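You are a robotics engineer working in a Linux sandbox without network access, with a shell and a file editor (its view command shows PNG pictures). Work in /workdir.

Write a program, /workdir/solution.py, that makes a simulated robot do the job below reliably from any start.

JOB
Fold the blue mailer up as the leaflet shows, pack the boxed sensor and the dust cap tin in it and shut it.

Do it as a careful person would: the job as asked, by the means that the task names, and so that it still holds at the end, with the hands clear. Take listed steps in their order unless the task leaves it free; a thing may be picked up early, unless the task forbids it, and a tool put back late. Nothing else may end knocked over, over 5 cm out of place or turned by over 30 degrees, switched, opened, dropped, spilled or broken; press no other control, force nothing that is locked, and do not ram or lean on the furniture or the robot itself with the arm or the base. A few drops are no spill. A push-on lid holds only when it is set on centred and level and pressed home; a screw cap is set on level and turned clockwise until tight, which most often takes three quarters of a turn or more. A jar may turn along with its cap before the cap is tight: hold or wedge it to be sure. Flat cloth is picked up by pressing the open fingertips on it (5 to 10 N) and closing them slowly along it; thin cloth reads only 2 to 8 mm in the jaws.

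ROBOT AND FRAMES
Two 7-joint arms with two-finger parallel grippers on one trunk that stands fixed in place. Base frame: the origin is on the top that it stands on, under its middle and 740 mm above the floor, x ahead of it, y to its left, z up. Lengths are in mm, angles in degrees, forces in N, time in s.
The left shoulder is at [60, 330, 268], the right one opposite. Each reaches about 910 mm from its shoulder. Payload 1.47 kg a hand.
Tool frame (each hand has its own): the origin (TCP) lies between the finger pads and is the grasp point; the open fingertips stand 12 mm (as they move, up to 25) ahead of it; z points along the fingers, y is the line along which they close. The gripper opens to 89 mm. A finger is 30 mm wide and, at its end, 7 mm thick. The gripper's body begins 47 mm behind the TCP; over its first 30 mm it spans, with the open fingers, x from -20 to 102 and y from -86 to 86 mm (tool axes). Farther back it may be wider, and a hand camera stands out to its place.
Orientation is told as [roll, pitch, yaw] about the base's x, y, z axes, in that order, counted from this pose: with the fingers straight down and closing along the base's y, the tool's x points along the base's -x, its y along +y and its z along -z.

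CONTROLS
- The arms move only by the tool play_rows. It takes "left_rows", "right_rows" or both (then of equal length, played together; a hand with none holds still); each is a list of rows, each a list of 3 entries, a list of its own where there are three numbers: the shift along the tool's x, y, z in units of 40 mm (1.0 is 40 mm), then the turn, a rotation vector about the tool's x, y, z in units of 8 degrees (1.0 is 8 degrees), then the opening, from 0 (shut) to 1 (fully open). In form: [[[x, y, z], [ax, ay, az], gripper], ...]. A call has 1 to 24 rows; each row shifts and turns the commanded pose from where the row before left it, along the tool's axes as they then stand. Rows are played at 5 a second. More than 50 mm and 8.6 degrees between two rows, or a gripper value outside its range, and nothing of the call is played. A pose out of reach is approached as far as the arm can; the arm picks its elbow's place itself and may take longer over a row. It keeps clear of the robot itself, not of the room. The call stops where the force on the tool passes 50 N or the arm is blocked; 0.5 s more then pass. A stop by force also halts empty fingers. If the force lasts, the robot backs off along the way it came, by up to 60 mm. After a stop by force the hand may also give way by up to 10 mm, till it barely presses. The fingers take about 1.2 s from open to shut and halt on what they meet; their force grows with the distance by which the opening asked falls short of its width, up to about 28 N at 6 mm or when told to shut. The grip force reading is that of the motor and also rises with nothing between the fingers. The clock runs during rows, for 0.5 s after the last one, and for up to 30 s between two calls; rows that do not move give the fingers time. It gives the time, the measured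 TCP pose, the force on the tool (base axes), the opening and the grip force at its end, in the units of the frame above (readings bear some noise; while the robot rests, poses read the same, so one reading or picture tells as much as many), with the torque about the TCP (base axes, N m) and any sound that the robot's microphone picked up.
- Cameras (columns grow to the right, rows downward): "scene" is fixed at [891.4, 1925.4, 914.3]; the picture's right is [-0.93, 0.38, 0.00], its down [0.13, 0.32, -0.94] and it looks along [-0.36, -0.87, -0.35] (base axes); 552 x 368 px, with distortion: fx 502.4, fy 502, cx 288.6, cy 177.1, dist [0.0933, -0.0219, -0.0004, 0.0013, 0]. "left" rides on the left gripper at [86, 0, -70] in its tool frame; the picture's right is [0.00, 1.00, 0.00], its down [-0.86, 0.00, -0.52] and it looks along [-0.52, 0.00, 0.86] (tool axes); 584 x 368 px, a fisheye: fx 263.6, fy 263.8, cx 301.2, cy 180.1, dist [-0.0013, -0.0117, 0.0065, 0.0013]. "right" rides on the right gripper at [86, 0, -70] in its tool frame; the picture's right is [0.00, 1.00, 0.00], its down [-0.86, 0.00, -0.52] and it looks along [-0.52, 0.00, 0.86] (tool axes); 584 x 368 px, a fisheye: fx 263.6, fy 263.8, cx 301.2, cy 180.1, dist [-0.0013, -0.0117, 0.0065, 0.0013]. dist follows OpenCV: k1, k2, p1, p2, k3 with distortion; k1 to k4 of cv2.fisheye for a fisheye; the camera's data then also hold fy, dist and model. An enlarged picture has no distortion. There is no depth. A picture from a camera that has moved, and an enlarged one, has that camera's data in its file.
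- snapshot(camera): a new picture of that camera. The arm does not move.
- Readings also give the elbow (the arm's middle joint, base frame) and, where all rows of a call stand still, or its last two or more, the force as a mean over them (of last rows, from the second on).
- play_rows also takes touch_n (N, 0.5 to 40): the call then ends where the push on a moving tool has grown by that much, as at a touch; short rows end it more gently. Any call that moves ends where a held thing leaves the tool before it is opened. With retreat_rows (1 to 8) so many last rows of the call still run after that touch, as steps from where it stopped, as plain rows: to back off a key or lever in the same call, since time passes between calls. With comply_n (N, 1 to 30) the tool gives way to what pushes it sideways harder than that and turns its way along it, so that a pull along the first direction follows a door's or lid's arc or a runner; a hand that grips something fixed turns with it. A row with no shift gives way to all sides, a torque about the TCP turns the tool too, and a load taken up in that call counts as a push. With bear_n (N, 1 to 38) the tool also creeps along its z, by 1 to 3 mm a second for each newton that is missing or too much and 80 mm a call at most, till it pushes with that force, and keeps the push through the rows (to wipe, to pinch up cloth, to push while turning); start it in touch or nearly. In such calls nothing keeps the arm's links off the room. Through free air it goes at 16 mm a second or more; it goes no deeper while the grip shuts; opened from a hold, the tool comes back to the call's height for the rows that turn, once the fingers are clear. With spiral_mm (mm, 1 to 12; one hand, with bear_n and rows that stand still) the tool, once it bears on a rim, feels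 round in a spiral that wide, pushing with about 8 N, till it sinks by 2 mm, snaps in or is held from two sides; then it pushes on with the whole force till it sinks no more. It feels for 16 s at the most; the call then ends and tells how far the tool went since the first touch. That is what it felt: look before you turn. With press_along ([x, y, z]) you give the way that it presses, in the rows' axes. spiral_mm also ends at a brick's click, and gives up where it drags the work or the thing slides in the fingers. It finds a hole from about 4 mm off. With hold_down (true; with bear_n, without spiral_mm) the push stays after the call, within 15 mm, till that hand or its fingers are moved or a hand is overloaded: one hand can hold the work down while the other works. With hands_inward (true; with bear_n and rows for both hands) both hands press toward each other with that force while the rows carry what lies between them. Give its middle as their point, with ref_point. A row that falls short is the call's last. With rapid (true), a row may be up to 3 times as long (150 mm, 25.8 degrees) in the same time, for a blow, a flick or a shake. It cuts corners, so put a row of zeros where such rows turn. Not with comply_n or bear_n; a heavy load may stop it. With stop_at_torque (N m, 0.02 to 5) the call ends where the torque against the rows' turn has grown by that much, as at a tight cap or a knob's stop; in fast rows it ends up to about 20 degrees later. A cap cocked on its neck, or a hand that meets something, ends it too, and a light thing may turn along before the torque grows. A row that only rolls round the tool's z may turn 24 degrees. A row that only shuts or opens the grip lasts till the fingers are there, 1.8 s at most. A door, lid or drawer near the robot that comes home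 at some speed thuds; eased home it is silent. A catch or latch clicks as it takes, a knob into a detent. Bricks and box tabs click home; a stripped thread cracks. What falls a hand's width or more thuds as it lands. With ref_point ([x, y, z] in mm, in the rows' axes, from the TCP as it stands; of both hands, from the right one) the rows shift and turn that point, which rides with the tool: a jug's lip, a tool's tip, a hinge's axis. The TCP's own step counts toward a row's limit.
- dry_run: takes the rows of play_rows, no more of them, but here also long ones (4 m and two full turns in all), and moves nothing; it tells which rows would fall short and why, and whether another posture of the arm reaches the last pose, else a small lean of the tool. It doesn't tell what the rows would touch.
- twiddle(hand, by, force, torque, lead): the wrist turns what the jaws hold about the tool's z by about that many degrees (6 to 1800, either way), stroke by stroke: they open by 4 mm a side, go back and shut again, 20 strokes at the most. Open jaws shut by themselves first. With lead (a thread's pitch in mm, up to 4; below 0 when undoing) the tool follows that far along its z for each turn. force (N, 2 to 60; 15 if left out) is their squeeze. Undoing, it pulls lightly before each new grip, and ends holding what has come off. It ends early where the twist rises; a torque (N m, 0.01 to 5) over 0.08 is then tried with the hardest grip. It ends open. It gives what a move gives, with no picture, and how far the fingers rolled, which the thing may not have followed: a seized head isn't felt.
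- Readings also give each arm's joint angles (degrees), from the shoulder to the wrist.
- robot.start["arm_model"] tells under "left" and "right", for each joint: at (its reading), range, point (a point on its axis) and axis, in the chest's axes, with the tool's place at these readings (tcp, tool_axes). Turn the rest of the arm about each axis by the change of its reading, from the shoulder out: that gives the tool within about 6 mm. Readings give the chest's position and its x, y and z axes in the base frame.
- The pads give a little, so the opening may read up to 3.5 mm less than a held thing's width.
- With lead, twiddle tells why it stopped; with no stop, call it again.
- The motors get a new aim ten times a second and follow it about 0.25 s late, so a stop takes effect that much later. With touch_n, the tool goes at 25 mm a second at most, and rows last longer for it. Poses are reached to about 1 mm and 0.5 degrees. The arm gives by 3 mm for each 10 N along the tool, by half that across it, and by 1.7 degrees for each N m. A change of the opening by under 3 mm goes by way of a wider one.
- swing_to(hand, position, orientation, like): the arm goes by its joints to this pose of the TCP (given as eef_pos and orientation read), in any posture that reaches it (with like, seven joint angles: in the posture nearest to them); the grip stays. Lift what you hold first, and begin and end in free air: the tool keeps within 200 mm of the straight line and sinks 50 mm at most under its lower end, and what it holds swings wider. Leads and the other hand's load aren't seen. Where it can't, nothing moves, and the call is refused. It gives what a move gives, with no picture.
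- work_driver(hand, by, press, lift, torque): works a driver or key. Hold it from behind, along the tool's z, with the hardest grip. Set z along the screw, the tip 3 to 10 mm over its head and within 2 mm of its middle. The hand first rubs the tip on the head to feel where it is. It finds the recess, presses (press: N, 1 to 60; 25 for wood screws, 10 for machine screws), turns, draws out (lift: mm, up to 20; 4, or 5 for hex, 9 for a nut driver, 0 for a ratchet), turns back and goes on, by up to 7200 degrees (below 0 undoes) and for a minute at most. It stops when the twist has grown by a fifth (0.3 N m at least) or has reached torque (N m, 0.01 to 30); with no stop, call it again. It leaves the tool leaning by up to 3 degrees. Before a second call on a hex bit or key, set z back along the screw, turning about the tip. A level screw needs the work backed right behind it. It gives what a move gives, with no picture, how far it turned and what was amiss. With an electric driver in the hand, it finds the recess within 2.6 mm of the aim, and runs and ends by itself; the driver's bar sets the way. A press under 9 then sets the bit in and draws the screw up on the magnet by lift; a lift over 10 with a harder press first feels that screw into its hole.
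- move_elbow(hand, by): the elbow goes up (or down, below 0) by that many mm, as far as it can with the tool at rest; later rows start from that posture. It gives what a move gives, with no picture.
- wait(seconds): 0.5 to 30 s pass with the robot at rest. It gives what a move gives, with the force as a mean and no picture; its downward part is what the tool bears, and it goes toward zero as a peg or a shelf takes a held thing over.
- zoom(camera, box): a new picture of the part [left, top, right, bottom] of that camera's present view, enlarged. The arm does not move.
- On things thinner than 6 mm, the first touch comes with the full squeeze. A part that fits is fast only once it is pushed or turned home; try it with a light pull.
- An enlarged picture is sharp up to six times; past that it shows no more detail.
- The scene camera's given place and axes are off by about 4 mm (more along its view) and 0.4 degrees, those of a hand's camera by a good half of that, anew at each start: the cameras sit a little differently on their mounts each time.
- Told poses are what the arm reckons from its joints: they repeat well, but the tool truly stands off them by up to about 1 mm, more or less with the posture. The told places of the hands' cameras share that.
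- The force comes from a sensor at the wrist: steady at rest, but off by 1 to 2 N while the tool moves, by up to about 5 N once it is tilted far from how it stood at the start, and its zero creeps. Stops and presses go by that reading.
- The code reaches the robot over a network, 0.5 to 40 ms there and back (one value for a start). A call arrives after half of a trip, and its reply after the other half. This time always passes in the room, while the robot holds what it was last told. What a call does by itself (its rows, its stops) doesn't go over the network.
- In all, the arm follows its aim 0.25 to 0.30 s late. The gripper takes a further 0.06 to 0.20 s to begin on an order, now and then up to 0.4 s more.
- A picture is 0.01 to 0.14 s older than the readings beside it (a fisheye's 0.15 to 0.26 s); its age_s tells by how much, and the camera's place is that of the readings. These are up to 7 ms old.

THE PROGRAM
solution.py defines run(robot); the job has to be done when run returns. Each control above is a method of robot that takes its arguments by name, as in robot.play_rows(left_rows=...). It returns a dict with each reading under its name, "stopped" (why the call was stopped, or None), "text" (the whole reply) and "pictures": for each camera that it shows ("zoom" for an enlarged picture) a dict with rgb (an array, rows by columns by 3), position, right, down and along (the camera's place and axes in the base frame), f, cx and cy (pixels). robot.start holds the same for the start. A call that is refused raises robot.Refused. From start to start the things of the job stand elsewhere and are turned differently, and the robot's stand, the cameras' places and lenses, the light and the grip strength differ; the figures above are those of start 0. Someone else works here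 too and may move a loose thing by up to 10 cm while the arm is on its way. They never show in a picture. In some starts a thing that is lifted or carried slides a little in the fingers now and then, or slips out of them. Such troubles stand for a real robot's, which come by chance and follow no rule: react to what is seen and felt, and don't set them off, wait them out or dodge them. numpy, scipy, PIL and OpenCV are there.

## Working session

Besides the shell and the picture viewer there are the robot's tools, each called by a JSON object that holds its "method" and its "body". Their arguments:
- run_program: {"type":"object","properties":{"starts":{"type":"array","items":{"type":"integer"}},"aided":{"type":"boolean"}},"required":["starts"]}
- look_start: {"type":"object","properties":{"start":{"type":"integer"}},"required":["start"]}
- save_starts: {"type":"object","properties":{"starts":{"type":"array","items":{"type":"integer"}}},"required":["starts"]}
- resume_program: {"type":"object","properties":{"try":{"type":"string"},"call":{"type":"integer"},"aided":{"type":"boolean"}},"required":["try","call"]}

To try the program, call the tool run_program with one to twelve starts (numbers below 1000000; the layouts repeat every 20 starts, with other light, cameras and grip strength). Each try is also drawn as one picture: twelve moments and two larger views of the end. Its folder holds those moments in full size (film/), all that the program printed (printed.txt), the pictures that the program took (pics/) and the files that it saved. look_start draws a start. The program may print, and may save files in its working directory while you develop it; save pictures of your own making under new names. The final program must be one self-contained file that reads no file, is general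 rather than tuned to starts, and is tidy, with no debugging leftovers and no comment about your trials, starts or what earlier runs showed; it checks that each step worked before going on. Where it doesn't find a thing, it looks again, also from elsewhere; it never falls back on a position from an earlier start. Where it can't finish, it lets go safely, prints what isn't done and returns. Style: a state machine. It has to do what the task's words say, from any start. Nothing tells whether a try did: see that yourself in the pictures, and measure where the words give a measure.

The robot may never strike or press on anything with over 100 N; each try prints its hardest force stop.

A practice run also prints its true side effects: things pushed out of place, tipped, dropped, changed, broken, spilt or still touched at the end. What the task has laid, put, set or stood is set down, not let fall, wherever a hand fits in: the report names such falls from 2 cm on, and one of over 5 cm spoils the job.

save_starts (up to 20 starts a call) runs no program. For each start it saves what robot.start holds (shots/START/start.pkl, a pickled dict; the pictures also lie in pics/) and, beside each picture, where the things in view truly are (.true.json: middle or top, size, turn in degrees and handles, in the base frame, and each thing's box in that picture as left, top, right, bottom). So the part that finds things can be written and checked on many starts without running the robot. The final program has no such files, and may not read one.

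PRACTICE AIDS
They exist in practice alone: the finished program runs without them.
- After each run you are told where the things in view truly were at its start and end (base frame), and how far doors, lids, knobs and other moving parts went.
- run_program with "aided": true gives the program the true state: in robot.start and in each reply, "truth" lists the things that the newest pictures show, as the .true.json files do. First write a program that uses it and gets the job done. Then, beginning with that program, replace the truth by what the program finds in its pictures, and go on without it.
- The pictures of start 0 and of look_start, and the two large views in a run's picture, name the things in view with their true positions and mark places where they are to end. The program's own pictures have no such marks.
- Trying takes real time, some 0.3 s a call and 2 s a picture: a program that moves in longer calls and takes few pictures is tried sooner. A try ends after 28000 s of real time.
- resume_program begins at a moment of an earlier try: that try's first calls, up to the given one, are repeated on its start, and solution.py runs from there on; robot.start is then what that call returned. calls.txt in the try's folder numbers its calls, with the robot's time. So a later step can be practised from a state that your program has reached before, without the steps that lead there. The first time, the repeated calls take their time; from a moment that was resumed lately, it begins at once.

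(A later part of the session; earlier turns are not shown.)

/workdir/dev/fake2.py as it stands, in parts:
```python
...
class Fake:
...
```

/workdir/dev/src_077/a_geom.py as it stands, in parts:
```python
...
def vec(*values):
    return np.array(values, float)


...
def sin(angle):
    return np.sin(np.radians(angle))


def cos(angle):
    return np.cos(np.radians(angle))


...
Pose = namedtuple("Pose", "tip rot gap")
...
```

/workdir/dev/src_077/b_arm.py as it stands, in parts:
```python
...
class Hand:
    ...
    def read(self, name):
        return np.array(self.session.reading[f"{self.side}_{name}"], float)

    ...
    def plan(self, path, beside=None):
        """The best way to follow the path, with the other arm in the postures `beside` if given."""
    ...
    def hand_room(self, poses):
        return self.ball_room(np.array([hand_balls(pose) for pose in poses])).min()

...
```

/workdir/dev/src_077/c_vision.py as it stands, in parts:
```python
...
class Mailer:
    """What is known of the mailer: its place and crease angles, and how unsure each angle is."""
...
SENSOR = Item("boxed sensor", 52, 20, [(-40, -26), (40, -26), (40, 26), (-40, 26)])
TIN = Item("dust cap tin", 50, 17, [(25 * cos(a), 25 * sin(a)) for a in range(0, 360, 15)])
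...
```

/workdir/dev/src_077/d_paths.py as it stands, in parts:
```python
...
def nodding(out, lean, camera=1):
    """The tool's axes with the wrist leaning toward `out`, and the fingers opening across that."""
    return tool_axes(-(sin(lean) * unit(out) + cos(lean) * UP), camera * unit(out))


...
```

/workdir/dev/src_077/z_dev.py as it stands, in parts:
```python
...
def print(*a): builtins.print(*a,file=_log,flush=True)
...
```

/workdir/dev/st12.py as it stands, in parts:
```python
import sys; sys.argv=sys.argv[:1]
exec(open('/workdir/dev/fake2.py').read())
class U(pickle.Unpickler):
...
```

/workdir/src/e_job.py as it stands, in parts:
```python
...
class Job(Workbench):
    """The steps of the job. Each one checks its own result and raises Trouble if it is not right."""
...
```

View /workdir/runs/077_start104/film.png

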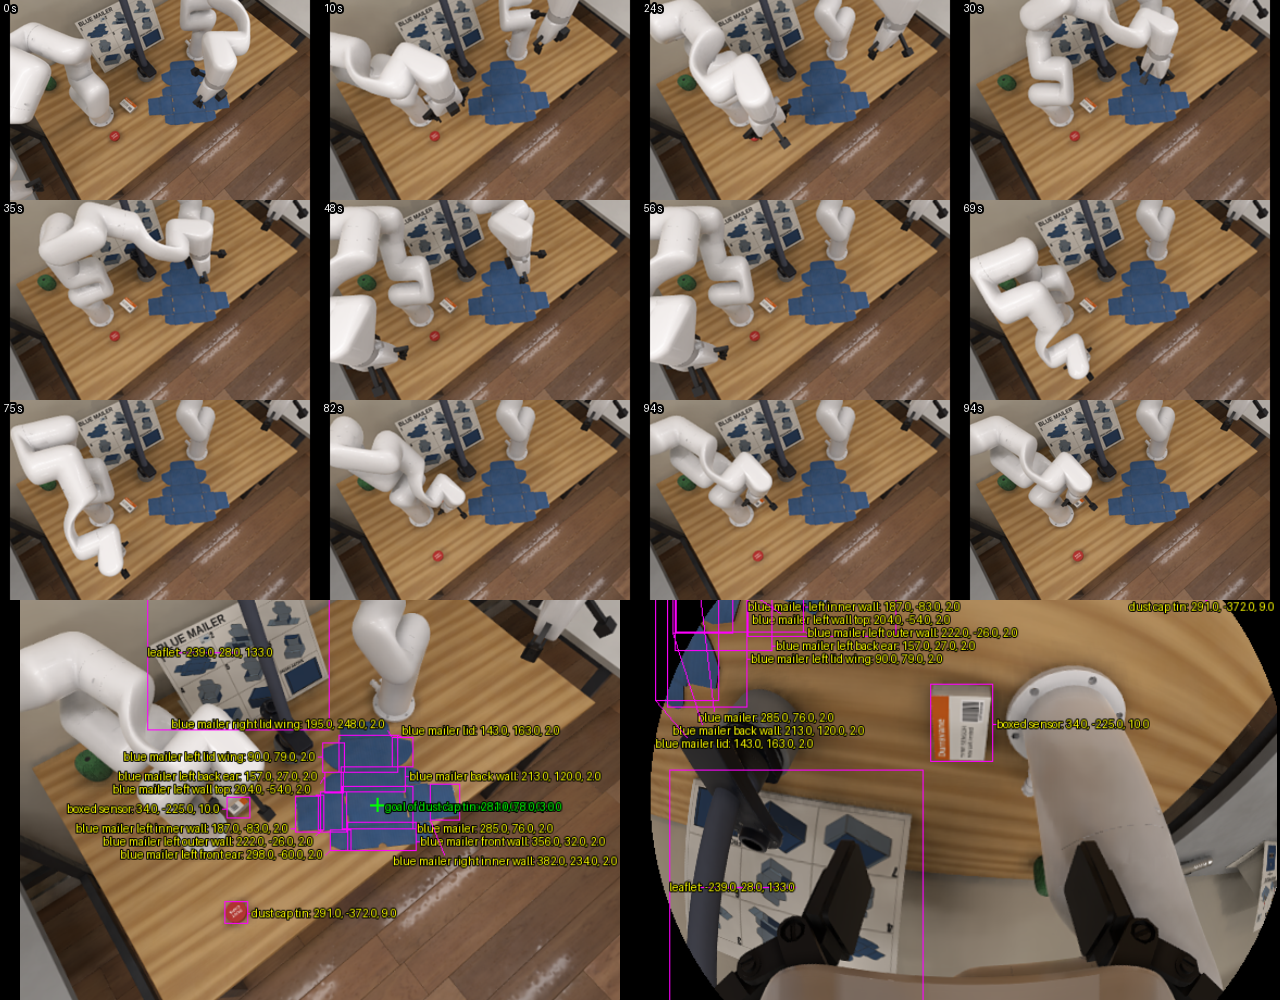

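```bash
cd /workdir; sed -n 560,680p src/e_job.py; cat src/b_arm.py | sed -n 1,215p
```

```text
            self.go(hand, self.transfer_path(item, turn, goal))
            before = self.items[item.name]
            if not self.refine_item(item, self.snap([hand])[0]):
                self.seek_item(item)
                continue
            change = self.items[item.name] - before
            if np.linalg.norm(change) > 25:
                continue
            path = self.transfer_path(item, turn - change[2], goal)
            hand.move(path[:2])
            if hand.move(path[2:3], step=5, touch_n=12) and hand.measured.tip[2] > path[2].tip[2] + 7:
                hand.move(path[:1])
                continue
            hand.move(path[3:4], rest=2)
            hand.move(path[4:5], step=25)
            if self.has_item(hand, item):
                return hand, path[4:]
            hand.move(path[:1])
        raise Trouble(f"the {item.name} could not be picked up")

    def carried(self, item, start, end):
        """The item's place after the hand has carried it from one pose to another."""
        return np.r_[end.tip[:2], self.items[item.name][2] + heading(end.rot) - heading(start.rot)]

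    def has_item(self, hand, item):
        return abs(hand.measured.gap - item.width) < 6

    def set_down(self, hand, item, above, down, free):
        """False if the item was lost on the way."""
        if not self.has_item(hand, item):
            return False
        hand.move([above, shifted(down, UP * 12)], step=25)
        hand.move([down], step=5, touch_n=8)
        held = self.has_item(hand, item)
        hand.move([at_height(free, hand.pose.tip[2])], rest=2)
        hand.move([at_height(free, 110)])
        return held


class Job(Workbench):
    """The steps of the job. Each one checks its own result and raises Trouble if it is not right."""

    def survey(self):
        self.look_ahead()
        for table in self.overlooks():
            place, score = table.seek_blank()
            if score > 0.4:
                break
        else:
            raise Trouble("the blank is nowhere to be seen")
        self.table, self.mailer, views = table, Mailer(place), list(table.views)
        for hand in (self.right, self.left):
            self.stand_back(hand.other)
            for azimuths in ((-70, -40, -100), (70, 40, 100)):
                for pose in islice(self.viewpoints(hand, azimuths, 380), 1):
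                    self.go(hand, [pose])
                    views += self.snap([hand])
        fit = fit_mailer(views, self.mailer.shape, np.r_[10, 10, 5, self.mailer.slack], self.hands)
        if fit.agreement < 0.8:
            raise Trouble("the views of the blank disagree")
        self.mailer.shape = fit.shape
        self.views = views
        self.bare = table.bare()
        for item in (SENSOR, TIN):
            self.seek_item(item)
            self.bare |= np.linalg.norm(table.cells - self.items[item.name][:2], axis=-1) < item.width + 5

    def bare_spot(self, item, wish, most_y):
        """The bare place on the table, within the right hand's reach, that lies nearest to the wish."""
        cells = self.table.cells
        inland = cv2.distanceTransform(self.bare.astype(np.uint8), cv2.DIST_L2, 3) * TableMap.CELL > 32
        aside = cells[..., 1] < most_y
        reached = np.linalg.norm(cells - self.right.arm.foot[:2], axis=-1) > 190
        apart = np.linalg.norm(cells - self.items[partner(item).name][:2], axis=-1) > 78
        roomy = backdrop_room(self.backdrop, np.dstack([cells, np.zeros(apart.shape)])) > 110
        spots = cells[inland & aside & reached & apart & roomy]
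        if not len(spots):
            raise Trouble(f"there is no room to set the {item.name} aside")
        return spots[np.argmin(np.linalg.norm(spots - wish, axis=1))]

    def goals_at(self, item, spot):
        x, y, _ = self.items[item.name]
        ways = [[(max(x, 240), y), spot], [(LANE, y), (LANE, max(spot[1], -150)), spot]]
        return [Goal(nodding(out, lean, camera), way, 32, 0)
                for way, lean, out, camera in product(ways, (8, 22), ((1, 0, 0), (0, 1, 0)), (1, -1))]

    def shift_item(self, item, spot):
        hand, path = self.pick(item, self.goals_at(item, spot))
        hand.move(path[:-2], step=30)
        if self.set_down(hand, item, *path[-3:]):
            self.items[item.name] = self.carried(item, path[0], path[-1])
        if not self.refine_item(item, self.snap([hand])[0]):
            self.seek_item(item)
        if np.linalg.norm(self.items[item.name][:2] - spot) > 15:
            raise Trouble(f"the {item.name} did not get to its place")

    def clear_table(self):
        """Sets the sensor and the tin aside, so that the blank has room."""
        def from_partners_spot(item):
            return np.linalg.norm(self.items[item.name][:2] - PARKING[partner(item).name])

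        for item in sorted((SENSOR, TIN), key=from_partners_spot):
            spot = self.bare_spot(item, PARKING[item.name], ASIDE)
            if np.linalg.norm(self.items[item.name][:2] - spot) < 15:
                continue
            if self.plan_transfer(item, self.goals_at(item, spot))[0] < 0:
                self.shift_item(item, self.bare_spot(item, HANDOVER, np.inf))
            self.shift_item(item, spot)

    def plan_front_lift(self, place):
        """Which hand lifts the front wall and where, and how the other one holds the floor down."""
        best, edge = (-99,), to_base(place, FRONT * 150)
        hands = sorted(self.hands, key=lambda hand: np.linalg.norm(hand.arm.foot - edge))
        for lifter, x, camera in product(hands, (30, -30), (-1, 1)):
            path = placed(place, front_lift_path(x, camera))
            plan = lifter.plan_from(path, self.clear_height)
            if plan.score < FAIR_SCORE:
                continue
            home = to_local(place, lifter.other.arm.foot)
            azimuths = sorted((25, 60, 90, 120, 155), key=lambda azimuth: -rot_z(azimuth)[:, 0] @ home)
            for azimuth, holder_camera in product(azimuths[:3], (-1, 1)):
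# ---------------------------------------------------------------- arms

# The trunk's post between the arms, as capsules: two ends and a radius.
POST = [(vec(0, 0, 0), vec(0, 0, 60), 47), (vec(-10, 0, 110), vec(-60, 0, 110), 55),
        (vec(-40, 0, 100), vec(-200, 0, 900), 55)]
WRIST, ARM_SPAN = 247, 700   # from the TCP to the wrist, and from there to the shoulder at most
LINK_RADII = vec(62, 62, 58, 52, 52, 55, 52, 50, 50, 50, 48, 52)
HAND_RADII = np.r_[LINK_RADII[-4:], 24, 22, 20, 20, 14, 14]
LEAFLET = vec(96.5, 210, 265)   # it stands like a tent: half its depth, half its width, its height

# What the robot faces from one side of the table: the leaflet's place, and the x of the room's wall.
Backdrop = namedtuple("Backdrop", "leaflet wall")


def backdrop_room(backdrop, points):
    """How far the points are from the leaflet, the wall and the odds and ends that lie along it."""
    if backdrop is None:
        return np.full(points.shape[:-1], np.inf)
    x, y, z = np.moveaxis(abs(to_local(backdrop.leaflet, points)), -1, 0)
    beyond = np.array([0.94 * (x - LEAFLET[0] * (1 - z / LEAFLET[2])), y - LEAFLET[1], z - LEAFLET[2]])
    leaflet = np.linalg.norm(np.maximum(beyond, 0), axis=0) + np.minimum(beyond.max(0), 0)
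    wall = backdrop.wall - points[..., 0]
    return np.minimum(leaflet, np.clip(z - 80, wall - 140, wall))


class Kinematics:
    """One arm's joints. Every method works on a stack of postures."""

    def __init__(self, start, side):
        model = start["arm_model"][side]
        chest, origin = np.array(start["chest axes"]).T, np.array(start["chest position"])
        self.zero, self.limits = np.array(model["at"]), np.array(model["range"])
        self.points = np.array(model["point"]) @ chest.T + origin
        self.axes = np.array([unit(chest @ axis) for axis in model["axis"]])
        self.tcp = chest @ model["tcp"] + origin
        self.rot = chest @ Rotation.from_matrix(np.array(model["tool_axes"]).T).as_matrix()
        self.skews = np.array([np.cross(np.eye(3), axis) for axis in self.axes])
        self.foot = self.points[0] * vec(1, 1, 0)
        self.shoulder = self.foot + UP * 268

    def forward(self, q):
        """The TCP, the tool's axes, and each joint's point and axis."""
        angle = (q - self.zero)[:, :, None, None]
        turns = np.eye(3) + sin(angle) * self.skews + (1 - cos(angle)) * (self.skews @ self.skews)
        rot, shift = np.tile(np.eye(3), (len(q), 1, 1)), np.zeros((len(q), 3))
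        points, axes = np.empty((2, len(q), 7, 3))
        for i in range(7):
            points[:, i], axes[:, i] = rot @ self.points[i] + shift, rot @ self.axes[i]
            rot = rot @ turns[:, i]
            shift = points[:, i] - rot @ self.points[i]
        return rot @ self.tcp + shift, rot @ self.rot, points, axes

    def solve(self, pose, q, rounds):
        """The postures at this pose that lie nearest to q, and which of them reach it."""
        goal = tcp_of(pose)
        for _ in range(rounds):
            tcp, rot, points, axes = self.forward(q)
            spin = Rotation.from_matrix(pose.rot @ rot.transpose(0, 2, 1)).as_rotvec()
            error = np.hstack([(goal - tcp) / 300, spin])
            size = np.linalg.norm(error, axis=1)
            if size.max() < 5e-4:
                break
            columns = np.concatenate([np.cross(axes, tcp[:, None] - points) / 300, axes], 2)
            damping = (1e-4 + 0.03 * np.minimum(size, 1))[:, None, None] * np.eye(6)
            push = np.linalg.solve(columns.transpose(0, 2, 1) @ columns + damping, error[..., None])
            step = np.degrees(columns @ push)[..., 0]
            step *= np.minimum(1, 30 / (abs(step).max(1, keepdims=True) + 1e-9))
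            q = np.clip(q + step, *self.limits.T)
        return q, size < 5e-3

    def links(self, q):
        """The middles of balls with LINK_RADII that fill the arm, from its foot to the gripper."""
        tcp, rot, p, _ = self.forward(q)
        chain = [self.foot + UP * z + 0 * tcp for z in (50, 160, 268)]
        chain += [(p[:, 1] + p[:, 3]) / 2, p[:, 2], p[:, 3], (p[:, 3] + p[:, 4]) / 2, p[:, 4]]
        return np.stack(chain + [tcp - rot[:, :, 2] * d for d in (WRIST, 195, 145, 90)], 1)

    def room(self, q):
        """The least margin to the joints' ends, the robot itself, the table and things behind."""
        joints = np.minimum(q - self.limits[:, 0], self.limits[:, 1] - q) * vec(1, 1, 1, 2, 1, 1, 1)
        balls = self.links(q)
        outer = balls[:, 7:]
        column = distance_to_segment(outer, self.foot, self.foot + UP * 288) - 95
        upper_arm = distance_to_segment(outer, balls[:, 2:3], balls[:, 4:5]) - 95
        post = [distance_to_segment(balls[:, 5:9], a, b) - r - 45 for a, b, r in POST]
        table = balls[:, 5:9, 2] - vec(70, 55, 45, 45)
        behind = np.maximum(balls[:, 4:7, 2] - 310, balls[:, 4:7, 0] + 80)
        return np.hstack([joints, column, upper_arm, table, behind] + post).min(1)


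def hand_balls(pose):
    """The middles of balls with HAND_RADII that fill the wrist, camera, knuckles and fingers."""
    knuckle, pad, end = 33 + 0.38 * pose.gap, pose.gap / 2 + 3, finger_length(pose.gap) - 14
    local = [(0, 0, -d) for d in (WRIST, 195, 145, 90)]
    local += [(93, 0, -82), (-32, 0, -127), (0, knuckle, -52), (0, -knuckle, -52), (0, pad, end), (0, -pad, end)]
    return tcp_of(pose) + np.array(local) @ pose.rot.T


def gap_between(balls, radii, others, other_radii):
    distance = np.linalg.norm(balls[..., :, None, :] - others, axis=-1)
    return (distance - radii[:, None] - other_radii).min((-1, -2))


def hands_gap(poses, other_poses):
    """The least room between a hand in any of the poses and one in any of the others."""
    balls = np.array([hand_balls(pose) for pose in poses])
    return min(gap_between(balls, HAND_RADII, hand_balls(pose), HAND_RADII).min() for pose in other_poses)


Plan = namedtuple("Plan", "score postures")


class Hand:
    """Moves one gripper along paths of poses, and plans postures that reach them."""

    def __init__(self, session, side):
        self.session, self.side = session, side
        self.sign = 1 if side == "left" else -1
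        self.arm = Kinematics(session.reading, side)
        self.other = self.backdrop = None
        self.gap = min(FULL_GAP, float(self.read("finger_gap")))
        self.mount_error = np.zeros(6)
        self.take_readings()

    def read(self, name):
        return np.array(self.session.reading[f"{self.side}_{name}"], float)

    @property
    def measured(self):
        rot = Rotation.from_euler("xyz", self.read("orientation"), degrees=True).as_matrix() @ TOOL_ZERO
        gap = min(FULL_GAP, float(self.read("finger_gap")))
        return Pose(self.read("eef_pos") + rot[:, 2] * finger_length(gap), rot, gap)

    @property
    def pose(self):
        """The pose that the hand was last told."""
        return Pose(self.tcp + self.rot[:, 2] * finger_length(self.gap), self.rot, self.gap)

    @property
    def posture(self):
        return self.read("joint angles")[None]

    def take_readings(self):
        """Takes the measured pose for the commanded one; true while nothing pushes the hand."""
        self.tcp, self.rot = self.read("eef_pos"), self.measured.rot

    def play(self, rows, **options):
        reply = self.session.call("play_rows", **{f"{self.side}_rows": rows}, **options)
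        if reply["stopped"] or "bear_n" in options or "out of reach" in reply["text"]:
            self.take_readings()
        return reply

    def row_to(self, pose, last_gap):
        # A very small change of the opening goes by way of a wider one, so it is put off.
        if pose.gap == last_gap or min(abs(pose.gap - self.gap), abs(pose.gap - last_gap)) >= 4:
            self.gap = pose.gap
        tcp = tcp_of(opened(pose, self.gap))
        row = [(self.rot.T @ (tcp - self.tcp) / 40).tolist(),
               (turn_vector(self.rot.T @ pose.rot) / 8).tolist(), float(self.gap / FULL_GAP)]
        self.tcp, self.rot = tcp, pose.rot
        return row

    def move(self, path, step=35, turn=7, rest=0, **options):
        """Goes along the path, then rests for some rows. True if it ended at a touch."""
        path = list(path)
        while len(path) > 1 and same_pose(path[0], self.pose):
            path.pop(0)
        poses = subdivided([self.pose] + path, step, turn) + path[-1:] * rest
        for _ in range(len(poses) // 24 + 7):
            poses[:1] = subdivided([self.pose, poses[0]], step + 1, turn + 0.1)
            why = self.play([self.row_to(pose, path[-1].gap) for pose in poses[:24]], **options)["stopped"]
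            if why and "held thing left" not in why:
                if "touch_n" in options:
                    return True
                raise Trouble(f"the {self.side} hand was stopped: {why}")
            row = re.search(r"row (\d+)", why or "row 25")
            del poses[:int(row.group(1)) - 1 if row else 0]
            if not poses:
                return False
        raise Trouble(f"the {self.side} hand keeps being stopped")

    def grip(self, gap, rest=2):
        self.move([opened(self.pose, gap)], rest=rest)

    def press_down(self, force, rows=7, **options):
        still = [[0, 0, 0], [0, 0, 0], float(self.gap / FULL_GAP)]
        self.play([still] * rows, bear_n=force, press_along=(self.rot.T @ -UP).tolist(), **options)

    def bear(self, force, sideways=None):
        """Sinks from just above its work until it pushes down with the force, and stays like that.

        If a sideways push is given, that is then set too.
        """
        idle = self.read("force")
        for _ in range(9):
            felt = self.read("force") - idle
            missing = -UP * (force - felt[2])
            if sideways is not None and felt[2] > 0.7 * force:
                missing[:2] = (sideways + felt)[:2]
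            if missing[2] > -2 and np.hypot(*missing[:2]) < 2.5:
                return
            self.move([shifted(self.pose, missing / vec(5, 5, 4))], step=3, rest=2)
        if felt[2] < 0.7 * force:
            raise Trouble(f"the {self.side} hand finds nothing to bear on")

    def plan(self, path, beside=None):
        """The best way to follow the path, with the other arm in the postures `beside` if given."""
        wrist = tcp_of(path[0]) - path[0].rot[:, 2] * WRIST - self.arm.foot
        heading = np.degrees(np.arctan2(wrist[1], wrist[0])) * self.arm.axes[0, 2]
        seeds = [(heading - 0.7 * elbow, -20, elbow, 140, 0, 60, roll)
                 for elbow in (-60, -30, 0, 30, 60) for roll in (-120, 0, 120)]
        q, reached = self.arm.solve(path[0], np.array(seeds, float), 30)
        return self.follow(path, q[reached], beside)

    def plan_from(self, path, height, beside=None):
```

```bash
cd /workdir; sed -n 215,370p src/b_arm.py; sed -n 1,60p dev/fake2.py; grep -n "def nodding" -A8 src/a_geom.py; grep -n "def upright" -A8 src/a_geom.py; grep -n "^SENSOR\|^TIN\|^Item" src/*.py
```

```text
    def plan_from(self, path, height, beside=None):
        return self.plan([self.above(path[0], height)] + path, beside)

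    def above(self, pose, height):
        """The pose raised to the height, and drawn in toward the shoulder if it would be out of reach."""
        pose = at_height(pose, max(height, pose.tip[2]))
        *out, rise = hand_balls(pose)[0] - self.arm.shoulder
        excess = np.linalg.norm(out) - np.sqrt(max(0, (ARM_SPAN - 30) ** 2 - rise ** 2))
        return shifted(pose, -unit([*out, 0]) * np.clip(excess, 0, 70))

    def follow(self, path, q, beside):
        """Follows the path from each of the postures q, and gives the one with the most room."""
        steps = path[:1] + subdivided([opened(pose, 40) for pose in path], 70, 14)
        score = np.full(len(q), min(25, self.hand_room(path + steps)), float)
        trail = np.empty((len(q), 0, 7))
        others = None if beside is None else self.other.arm.links(beside).reshape(-1, 3)
        for pose in steps:
            if not len(q):
                break
            after, reached = self.arm.solve(pose, q, 10)
            balls, radii = self.arm.links(after)[:, :-2], LINK_RADII[:-2]
            score = np.minimum(score, self.arm.room(after))
            score = np.minimum(score, (backdrop_room(self.backdrop, balls) - radii).min(1) - 15)
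            if others is not None:
                gap = gap_between(balls, radii, others, np.tile(LINK_RADII, len(beside)))
                score = np.minimum(score, np.clip(gap / 3, gap - 25, gap))
            keep = reached & (abs(after - q).max(1) < 50) & (score > -10)
            trail = np.concatenate([trail, after[:, None]], 1)[keep]
            q, score = after[keep], score[keep]
        if not len(q):
            return Plan(-99, None)
        score -= 0.05 * abs(trail[:, 0, 2]) + 0.4 * np.maximum(abs(trail[..., 2:5:2]).max(1) - (60, 90), 0).sum(1)
        best = np.argmax(score - 0.01 * abs(trail[:, 0] - self.posture).max(1))
        return Plan(score[best], trail[best])

    def hand_room(self, poses):
        return self.ball_room(np.array([hand_balls(pose) for pose in poses])).min()

    def ball_room(self, balls):
        """The margin of a hand's balls to the post, the arms' columns, the other shoulder and the backdrop."""
        columns = [(hand.arm.foot, hand.arm.foot + UP * 288, 60) for hand in (self, self.other)]
        shoulder = np.linalg.norm(balls[:, :5] - self.other.arm.shoulder, axis=-1) - vec(198, 198, 198, 198, 160)
        trunk = [distance_to_segment(balls[:, 3:], a, b) - r - HAND_RADII[3:] + 8 for a, b, r in POST + columns]
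        return np.hstack([shoulder / 2, backdrop_room(self.backdrop, balls) - HAND_RADII - 10] + trunk).min(1)

    def rough_score(self, path, places):
        """A quick bound on the score of a path in a thing's frame, for each of the thing's places."""
        score = np.full(len(places), 25.0)
        for pose in path:
            left = score > -10
            balls = to_bases(places[left], hand_balls(pose))
            span = np.linalg.norm(balls[:, 0] - self.arm.shoulder, axis=1)
            score[left] = np.min([score[left], self.ball_room(balls), (span - 190) / 2, (ARM_SPAN - span) / 3], 0)
        return score

    def swing(self, pose, posture):
        """Goes by the joints. False if the robot finds no way."""
        try:
            reply = self.session.call("swing_to", hand=self.side, like=posture.tolist(),
                                      position=tcp_of(opened(pose, self.gap)).tolist(),
                                      orientation=roll_pitch_yaw(pose.rot @ TOOL_ZERO).tolist())
        except self.session.robot.Refused:
            return False
        self.take_readings()
        if reply["stopped"]:
            raise Trouble(f"the {self.side} hand was stopped: {reply['stopped']}")
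        return True

    def travel(self, path, height):
        """Goes over `height` to the start of the path, in a posture that reaches all of it."""
        above = opened(self.above(path[0], height), self.gap)
        work, beside = [above] + list(path), self.other.posture
        plan = self.plan(work, beside)
        if plan.postures is None:
            raise Trouble(f"the {self.side} hand cannot reach its work")
        self.take_readings()
        if self.pose.tip[2] < height - 5:
            self.move([self.above(self.pose, height)], step=48)
        enough = min(plan.score, 18) - 3
        straight, way_in = [self.pose] + subdivided([self.pose, above], 50, 20), []
        if (self.follow([self.pose] + work, self.posture, beside).score < enough
                or self.hand_room(straight) < 15 or hands_gap(straight, [self.other.pose]) < 10):
            if self.backdrop:
                way_out, way_in, plan = self.detour(work, beside)
                self.move(way_out, step=48)
            self.take_posture(way_in + work, plan.postures[0], enough)
        self.move(way_in + [above, path[0]], step=48, turn=8.4)
        if np.linalg.norm(self.measured.tip - path[0].tip) > 15:
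            raise Trouble(f"the {self.side} hand did not get to its work")

    def take_posture(self, path, posture, enough):
        """Goes to the start of the path by a swing, or else by rows and then by a small swing."""
        if not self.swing(path[0], posture):
            self.move(self.joint_way(path[0], posture), step=48, turn=8.4)
            if self.follow(path, self.posture, self.other.posture).score < enough:
                self.swing(path[0], posture)

    def ways_clear(self, pose):
        """Short ways from the pose that lead up, in toward the shoulder or round to the hand's own side."""
        balls = hand_balls(pose)
        lowest, out = (balls[:, 2] - HAND_RADII).min(), (balls[0] - self.arm.foot) * vec(1, 1, 0)
        ends = [shifted(pose, UP * max(0, height - lowest) - unit(out) * max(0, np.linalg.norm(out) - span))
                for height, span in ((325, 430), (325, 300), (420, 300), (220, 520), (220, 350), (0, 700), (0, 350))]
        arc = [swung(ends[0], rot_z(angle * self.sign), self.arm.foot) for angle in (0, 20, 40)]
        return [[end] for end in ends] + [arc]

    def detour(self, work, beside):
        """The ways to and from a swing that stays clear of the backdrop, and the plan from there on."""
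        exits = [(way, self.follow(way, self.posture, None)) for way in self.ways_clear(self.pose)]
        entries = [(way[::-1], self.plan(way[::-1] + work, beside)) for way in self.ways_clear(work[0])]
        best = (-35,)
        for (way_out, leaving), (way_in, plan) in product(exits, entries):
            if leaving.postures is not None and plan.postures is not None:
                room = self.swing_room(leaving.postures[-1], plan.postures[0])
                score = min(room - 40, plan.score, leaving.score + 10, 15) - len(way_out + way_in) / 4
                best = max(best, (score, way_out, way_in, plan), key=first)
        if len(best) == 1:
            raise Trouble(f"the {self.side} hand has no way round the leaflet")
        return best[1:]

    def swing_room(self, start, end):
        """The arm's margin to the backdrop while its joints turn from one posture to another."""
        postures = np.linspace(start, end, 20)
        tcps, rots, _, _ = self.arm.forward(postures)
        hand = [hand_balls(Pose(tcp + rot[:, 2] * 25, rot, FULL_GAP)) for tcp, rot in zip(tcps, rots)]
        return min((backdrop_room(self.backdrop, np.array(hand)) - HAND_RADII).min(),
                   (backdrop_room(self.backdrop, self.arm.links(postures)) - LINK_RADII).min())

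    def joint_way(self, goal, posture):
        """Poses that lead to the goal as the joints would, but without sinking on the way."""
        change = posture - self.posture
        share = np.linspace(0, 1, int(abs(change).max() / 20) + 3)[1:-1]
        tcps, rots, _, _ = self.arm.forward(self.posture + change * share[:, None])
        tips = tcps + rots[:, :, 2] * finger_length(self.gap)
        tips[:, 2] = np.maximum(tips[:, 2], np.interp(share, [0, 1], [self.pose.tip[2], goal.tip[2]]))
        return [Pose(tip, rot, self.gap) for tip, rot in zip(tips, rots)] + [goal]


class Session:
    """The robot, its newest readings and the clicks that it has heard."""

    def __init__(self, robot):
        self.robot, self.reading, self.clicks = robot, robot.start, 0

    def call(self, control, **arguments):
        reply = getattr(self.robot, control)(**arguments)
        if "left_eef_pos" in reply:
            self.reading = reply
        heard = re.search(r"heard:(.*)", reply.get("text", ""))
        self.clicks += heard.group(1).count("click") if heard else 0
        return reply

    def wait(self, seconds):
        self.call("wait", seconds=seconds)


# kinematic stand-in for the final-style code, with perception stubs
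import sys,builtins,os,pickle,json,glob,time,traceback
os.environ['OMP_NUM_THREADS']=os.environ['OPENBLAS_NUM_THREADS']='1'
import numpy as np
os.makedirs('/tmp/fk',exist_ok=True); os.chdir('/tmp/fk')
G={'__name__':'sol'}
for f in('a_geom','b_arm','c_vision','d_paths','e_job'): exec(compile(open(f'/workdir/src/{f}.py').read(),f,'exec'),G)
globals().update({k:v for k,v in G.items() if not k.startswith('__')})
np.set_printoptions(precision=1,suppress=True,linewidth=200)
V=int(os.environ.get('V',0))
class Fake:
    class Refused(Exception): pass
    def __init__(s,n):
        s.start=pickle.load(open(f'/workdir/shots/{n}/start.pkl','rb')); s.t=0; s.tr={}
        for f in glob.glob(f'/workdir/shots/{n}/pics/*.true.json'):
            d=json.load(open(f))
            for t in (d['things'] if isinstance(d,dict) else d): s.tr[t['name']]=t
        s.arm={h:Kinematics(s.start,h) for h in('left','right')}
        s.q={h:np.array(s.start[h+'_joint angles'])[None] for h in s.arm}; s.g={h:88.8 for h in s.arm}
        s.p={h:(np.array(s.start[h+'_eef_pos']),Rotation.from_euler('xyz',s.start[h+'_orientation'],degrees=True).as_matrix()@TOOL_ZERO) for h in s.arm}; s.n=0; s.job=None; s.warns=0; s.sw=0
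    def stack(s): return [f.name for f in traceback.extract_stack() if f.filename in('e_job','b_arm') and f.name not in('call','play','move','work','run')]
    def gap(s,h):
        g=s.g[h]; st=s.stack()
        if g==0 and ('pinch' in st or 'fold_tuck' in st or s.job and s.job.is_holding(getattr(s.job,h))): return 2.9
        if abs(g-40)<.01 or abs(g-38)<.01: return g+12 if ('pick' in st or 'pack' in st or 'clear_table' in st) else g
        return g
    def reply(s,**k):
        s.n+=1; r={'t':round(s.t,1),'stopped':None,'text':'heard: click, click',**k}
        for h in s.arm: r.update({h+'_eef_pos':s.p[h][0].tolist(),h+'_orientation':Rotation.from_matrix(s.p[h][1]@TOOL_ZERO).as_euler('xyz',degrees=True).tolist(),h+'_force':s.force(h),h+'_torque':[0,0,0],h+'_finger_gap':s.gap(h),h+'_joint angles':s.q[h][0].tolist(),h+'_grasp_force':0})
        return r
    def force(s,h): return [0,0,max(0,(3-s.pose(h).tip[2])*4) if 'bear' in s.stack() else 0]
    def pose(s,h): p,R=s.p[h]; return Pose(p+R[:,2]*finger_length(s.g[h]),R,s.g[h])
    def play_rows(s,left_rows=None,right_rows=None,**kw):
        W={}
        for h,rows in(('left',left_rows),('right',right_rows)):
            for d,w,g in rows or []:
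                assert len(rows)<=24 and np.linalg.norm(d)*40<=50.01 and np.linalg.norm(w)*8<=8.61 and 0<=g<=1,(d,w,g)
                p,R=s.p[h]; s.p[h]=p,R=p+R@np.array(d)*40,R@turn_matrix(np.array(w)*8); s.g[h]=round(g*88.8,4)
                s.q[h],ok=s.arm[h].solve(s.pose(h),s.q[h],12)
                v={'sh':np.linalg.norm(hand_balls(s.pose(h))[:4]-s.arm['left' if h=='right' else 'right'].foot-UP*268,axis=1).min()-197,'ik':0 if ok[0] else -1,'room':s.arm[h].room(s.q[h])[0]+3,'arms':gap_between(s.arm['left'].links(s.q['left'])[0,:-2],LINK_RADII[:-2],s.arm['right'].links(s.q['right'])[0],LINK_RADII)+5,'back':min((backdrop_room(s.job.backdrop,hand_balls(s.pose(h)))-HAND_RADII).min(),(backdrop_room(s.job.backdrop,s.arm[h].links(s.q[h])[0,:-2])-LINK_RADII[:-2]).min())-8,'hands':hands_gap([s.pose('left')],[s.pose('right')])+22}
                for k in v:
                    if v[k]<min(0,W.get(k,0)): W[k]=round(float(v[k]))
        s.t+=0.5+0.2*len(left_rows or right_rows)
        if W: s.warns+=1; builtins.print('  WARN call',s.n,'t',round(s.t),'left' if left_rows else 'right',W,s.stack()[-4:])
        return s.reply()
    def swing_to(s,hand,position,orientation,like):
        if os.environ.get('NOSWING'): raise s.Refused()
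        s.sw+=1
        qs=s.q[hand]+np.linspace(0,1,30)[:,None]*(np.array(like)-s.q[hand]); tcp,rot,_,_=s.arm[hand].forward(qs)
        m=min(min((backdrop_room(s.job.backdrop,hand_balls(Pose(p+R[:,2]*15,R,88)))-HAND_RADII).min() for p,R in zip(tcp,rot)),(backdrop_room(s.job.backdrop,s.arm[hand].links(qs)[:,:-2])-LINK_RADII[:-2]).min())
        if m<20: s.warns+=1; builtins.print('  WARN swing',hand,round(m),s.stack()[-5:-2])
        if V: builtins.print('  swing',hand,np.array(position),s.stack()[-5:-2])
        s.p[hand]=np.array(position),Rotation.from_euler('xyz',orientation,degrees=True).as_matrix()@TOOL_ZERO; s.t+=1+abs(np.array(like)-s.q[hand]).max()/40; s.q[hand]=np.array(like)[None]; return s.reply()
    def wait(s,seconds): s.t+=seconds; return s.reply()
    def snapshot(s,camera): return s.reply(pictures={camera:None})
def stubs(r):
    class V_:
        def __init__(s,hand,p): s.hand=hand
    G['View']=V_
    tp=lambda n:vec(*r.tr[n]['centre'][:2],r.tr[n]['yaw'])
120:def upright(camera):
121-    return tool_axes(-UP, camera)
122-
123-
124-def shifted(pose, by):
125-    return pose._replace(tip=pose.tip + np.asarray(by, float))
126-
127-
128-def at_height(pose, z):
src/c_vision.py:125:Item = namedtuple("Item", "name width height outline")
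src/c_vision.py:126:SENSOR = Item("boxed sensor", 52, 20, [(-40, -26), (40, -26), (40, 26), (-40, 26)])
src/c_vision.py:127:TIN = Item("dust cap tin", 50, 17, [(25 * cos(a), 25 * sin(a)) for a in range(0, 360, 15)])
src/c_vision.py:128:SENSOR_BAND = [(-40, 11), (40, 11), (40, 26), (-40, 26)]
src/c_vision.py:129:SENSOR_LABEL = [(-40, -26), (40, -26), (40, 11), (-40, 11)]
src/e_job.py:67:SENSOR_SPOT, TIN_SPOT = vec(-37, 0), vec(29, 1)
```

```bash
cd /workdir; sed -n 60,100p dev/fake2.py; grep -n "def nodding" -A8 src/*.py; grep -n "def tool_axes" -A8 src/a_geom.py; grep -n "def push_path" -A16 src/d_paths.py; grep -n "def finger_length" -A6 src/a_geom.py;  grep -n "def heading" -A4 src/*.py; nproc
```

```text
    tp=lambda n:vec(*r.tr[n]['centre'][:2],r.tr[n]['yaw'])
    TableMap.seek_blank=lambda s:(tp('blue mailer'),1)
    TableMap.seek_item=lambda s,item:(r.job.items.get(item.name,tp(item.name) if item.name in r.tr else None),1)
    TableMap.bare=lambda s:(s.cells[...,0]<356)&(s.cells[...,1]>-400)&(s.cells[...,0]>0)
    BD={10:(vec(459,-83,-11),675),19:(vec(567,-88,12),725)}.get(r.no)
    TableMap.seek_leaflet=lambda s:(BD[0],1) if BD else (None,0)
    TableMap.far_edge=lambda s,b:BD[1]
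    if BD: TableMap.bare=lambda s:(s.cells[...,0]<650)&(s.cells[...,1]>-640)&(s.cells[...,0]>0)
    def fm(views,shape,spread,hands=()):
        return Fit(shape.copy(),np.zeros(len(shape)),1,shape[3+CREASES.index("lid")])
    def mb(s,angles,tipped=()): s.mailer.expect('back',angles[-1],5); return angles[-1]
    Job.measure_back=mb
    G['fit_mailer']=fm; G['fit_item']=lambda v,i,g,f=0:(g,1)
def _tr(name,fmt):
    fn=getattr(Workbench,name)
    def f(j,*a,**k):
        res=fn(j,*a,**k)
        if V: builtins.print('   ',name,fmt(j,a,res))
        return res
    setattr(Workbench,name,f)
_tr('slide_toward',lambda j,a,r:(j.mailer.place,round(j.session.robot.t)));_tr('shove',lambda j,a,r:(a[1],a[2],len(a[0])) if r else 'no'); _tr('carry',lambda j,a,r:(j.hold.hand.side,tuple(j.hold.grip),len(a[0]),j.mailer.place)); _tr('seek_station',lambda j,a,r:(a[0].name,r,round(j.station_score(a[0],r))))
_tr('plan_transfer',lambda j,a,r:(round(r[0]),r[1].side,round(r[2]),np.round(r[3].way).tolist(),r[3].lift))
for n in map(int,sys.argv[1:]):
    r=Fake(n); r.no=n; stubs(r); job=r.job=Job(r); t0=time.process_time(); builtins.print('#### start',n)
    S=G['STATES']
    if not hasattr(Job,'_w'):
        Job._w=1
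        def wr(name,fn):
            def f(job,*a):
                if name==os.environ.get('STOP'): raise Trouble('stop')
                t=time.process_time()
                try: res=fn(job,*a)
                except Trouble:
                    builtins.print('   at',[f'{f.name}:{f.lineno}' for f in traceback.extract_tb(sys.exc_info()[2])][1:]); raise
                if V: builtins.print('==',name,'t',round(job.session.robot.t),'cpu',round(time.process_time()-t,1),job.mailer.place)
                return res
            return f
        for k,(f,a,x) in list(S.items()): S[k]=(wr(k,f),a,x)
    G['TRIES']=int(os.environ.get('TRIES',2))
    try: work(job,'find the things')
    except Exception: traceback.print_exc()
src/d_paths.py:20:def nodding(out, lean, camera=1):
src/d_paths.py-21-    """The tool's axes with the wrist leaning toward `out`, and the fingers opening across that."""
src/d_paths.py-22-    return tool_axes(-(sin(lean) * unit(out) + cos(lean) * UP), camera * unit(out))
src/d_paths.py-23-
src/d_paths.py-24-
src/d_paths.py-25-def on_flap(crease, out, angle, radius):
src/d_paths.py-26-    """The place on a raised flap's outer face at `radius` from its crease."""
src/d_paths.py-27-    along, normal = out * cos(angle) + UP * sin(angle), out * sin(angle) - UP * cos(angle)
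src/d_paths.py-28-    return crease + radius * along + normal * CARD / 2
114:def tool_axes(fingers, camera):
115-    z = unit(fingers)
116-    x = unit(camera - z * np.dot(camera, z))
117-    return np.column_stack([x, np.cross(z, x), z])
118-
119-
120-def upright(camera):
121-    return tool_axes(-UP, camera)
122-
288:def push_path(places, edge, inward, azimuth):
289-    """Shut fingers come down on the table beside the edge and follow it through the places."""
290-    rot = upright(rot_z(azimuth)[:, 0])
291-    touch = Pose(edge - inward * (7 + 8 * abs(inward @ rot[:, 0])) + UP * 0.6, rot, 0)
292-    beside = shifted(touch, -inward * 12)
293-    path = placed(places[0], [at_height(beside, 50), at_height(beside, 8), beside])
294-    return path + [placed(place, [touch])[0] for place in places] + placed(places[-1], [at_height(beside, 8)])
295-
296-
297-def way_between(start, goal, turn):
298-    """Places from start to goal; the shift is made early, the turn evenly."""
299-    share = np.linspace(0, 1, max(int(abs(turn) / 10), 4) + 1)[1:, None]
300-    return np.hstack([start[:2] + (goal[:2] - start[:2]) * np.minimum(1, 1.5 * share), start[2] + turn * share])
301-
302-
303-class Floorplan:
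304-    """A grid of places for the mailer, and the cheapest ways to slide it there from where it is."""
105:def finger_length(gap):
106-    """How far the fingertips stand ahead of the TCP at this opening."""
107-    return np.sqrt(55.0 ** 2 - (gap / 2 - 9.0) ** 2) - 29.7
108-
109-
110-def tcp_of(pose):
111-    return pose.tip - pose.rot[:, 2] * finger_length(pose.gap)
src/a_geom.py:64:def heading(rot):
src/a_geom.py-65-    return np.degrees(np.arctan2(rot[1, 0], rot[0, 0]))
src/a_geom.py-66-
src/a_geom.py-67-
src/a_geom.py-68-def roll_pitch_yaw(rot):
2
```

```bash
cd /workdir; cat > dev/reach1.py <<'E'
import sys
src=open('/workdir/dev/fake2.py').read()
exec(src[:src.index('def stubs')])
r=Fake(4); job=Job(r); r.job=job
job.mailer=Mailer(vec(285,76,58))
job.items={SENSOR.name:vec(34,-225,9),TIN.name:vec(291,-372,-92)}
print(job.right.arm.foot, job.left.arm.foot)
t=time.time()
for hand in job.hands:
  res=[]
  for gap in (0,78,88):
    for az,lean,cam in product(range(0,360,30),(0,10,22,35,45),(1,-1)):
        rot=nodding((cos(az),sin(az),0),lean,cam)
        path=[Pose(vec(34,-225,z),rot,gap) for z in (110,10)]
        if hand.hand_room(path)<-5: continue
        s=hand.plan(path).score
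        if s>-5: res.append((gap,az,lean,cam,round(s,1),round(hand.hand_room(path),1)))
  print(hand.side,len(res)); print(sorted(res,key=lambda r:-r[4])[:45])
print(time.time()-t)
E
python3 dev/reach1.py
```

```text
[  59.6 -330.     0. ] [ 59.8 330.    0. ]
left 6
[(0, 60, 45, 1, np.float64(-3.6), np.float64(-3.0)), (78, 90, 45, 1, np.float64(-3.9), np.float64(1.0)), (88, 90, 45, 1, np.float64(-4.0), np.float64(0.4)), (0, 90, 45, 1, np.float64(-4.4), np.float64(2.5)), (78, 60, 45, 1, np.float64(-4.4), np.float64(-4.2)), (88, 60, 45, 1, np.float64(-4.8), np.float64(-4.7))]
right 75
[(0, 60, 45, 1, np.float64(25.0), np.float64(47.5)), (0, 150, 45, 1, np.float64(25.0), np.float64(47.1)), (78, 60, 45, 1, np.float64(25.0), np.float64(27.9)), (78, 150, 45, 1, np.float64(25.0), np.float64(26.0)), (88, 60, 45, 1, np.float64(25.0), np.float64(26.3)), (88, 150, 45, 1, np.float64(24.1), np.float64(24.1)), (0, 30, 45, 1, np.float64(22.8), np.float64(38.2)), (0, 180, 45, 1, np.float64(21.4), np.float64(35.5)), (0, 90, 35, 1, np.float64(20.5), np.float64(31.1)), (78, 90, 35, 1, np.float64(20.5), np.float64(34.9)), (88, 90, 35, 1, np.float64(20.5), np.float64(36.0)), (0, 60, 35, 1, np.float64(19.9), np.float64(46.1)), (78, 60, 35, 1, np.float64(19.9), np.float64(26.2)), (88, 60, 35, 1, np.float64(19.8), np.float64(24.5)), (0, 150, 35, 1, np.float64(18.3), np.float64(45.8)), (78, 150, 35, 1, np.float64(18.3), np.float64(24.3)), (88, 150, 35, 1, np.float64(18.3), np.float64(22.4)), (0, 150, 35, -1, np.float64(15.9), np.float64(22.3)), (78, 150, 35, -1, np.float64(15.9), np.float64(19.5)), (88, 150, 35, -1, np.float64(15.9), np.float64(18.3)), (0, 60, 35, -1, np.float64(15.7), np.float64(21.8)), (88, 60, 35, -1, np.float64(15.5), np.float64(17.5)), (78, 60, 35, -1, np.float64(15.4), np.float64(18.8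)), (0, 180, 45, -1, np.float64(11.6), np.float64(34.8)), (0, 90, 35, -1, np.float64(10.7), np.float64(17.5)), (0, 30, 45, -1, np.float64(10.1), np.float64(35.2)), (0, 30, 35, 1, np.float64(9.9), np.float64(30.5)), (78, 90, 35, -1, np.float64(8.7), np.float64(13.0)), (78, 30, 45, 1, np.float64(7.7), np.float64(7.7)), (0, 150, 45, -1, np.float64(7.5), np.float64(38.9)), (78, 150, 45, -1, np.float64(7.5), np.float64(26.0)), (78, 30, 35, 1, np.float64(6.6), np.float64(6.7)), (88, 90, 35, -1, np.float64(6.6), np.float64(11.0)), (88, 150, 45, -1, np.float64(6.6), np.float64(24.1)), (78, 180, 45, 1, np.float64(6.3), np.float64(6.3)), (0, 180, 35, 1, np.float64(6.0), np.float64(28.1)), (78, 30, 35, -1, np.float64(6.0), np.float64(6.7)), (78, 30, 45, -1, np.float64(5.9), np.float64(7.7)), (0, 30, 35, -1, np.float64(5.8), np.float64(28.9)), (0, 180, 35, -1, np.float64(5.8), np.float64(28.1)), (78, 180, 35, 1, np.float64(5.4), np.float64(5.4)), (78, 180, 45, -1, np.float64(5.2), np.float64(6.3)), (78, 180, 35, -1, np.float64(5.0), np.float64(5.4)), (0, 90, 22, 1, np.float64(4.5), np.float64(42.5)), (0, 120, 22, 1, np.float64(4.4), np.float64(45.8))]
2.948427438735962
```

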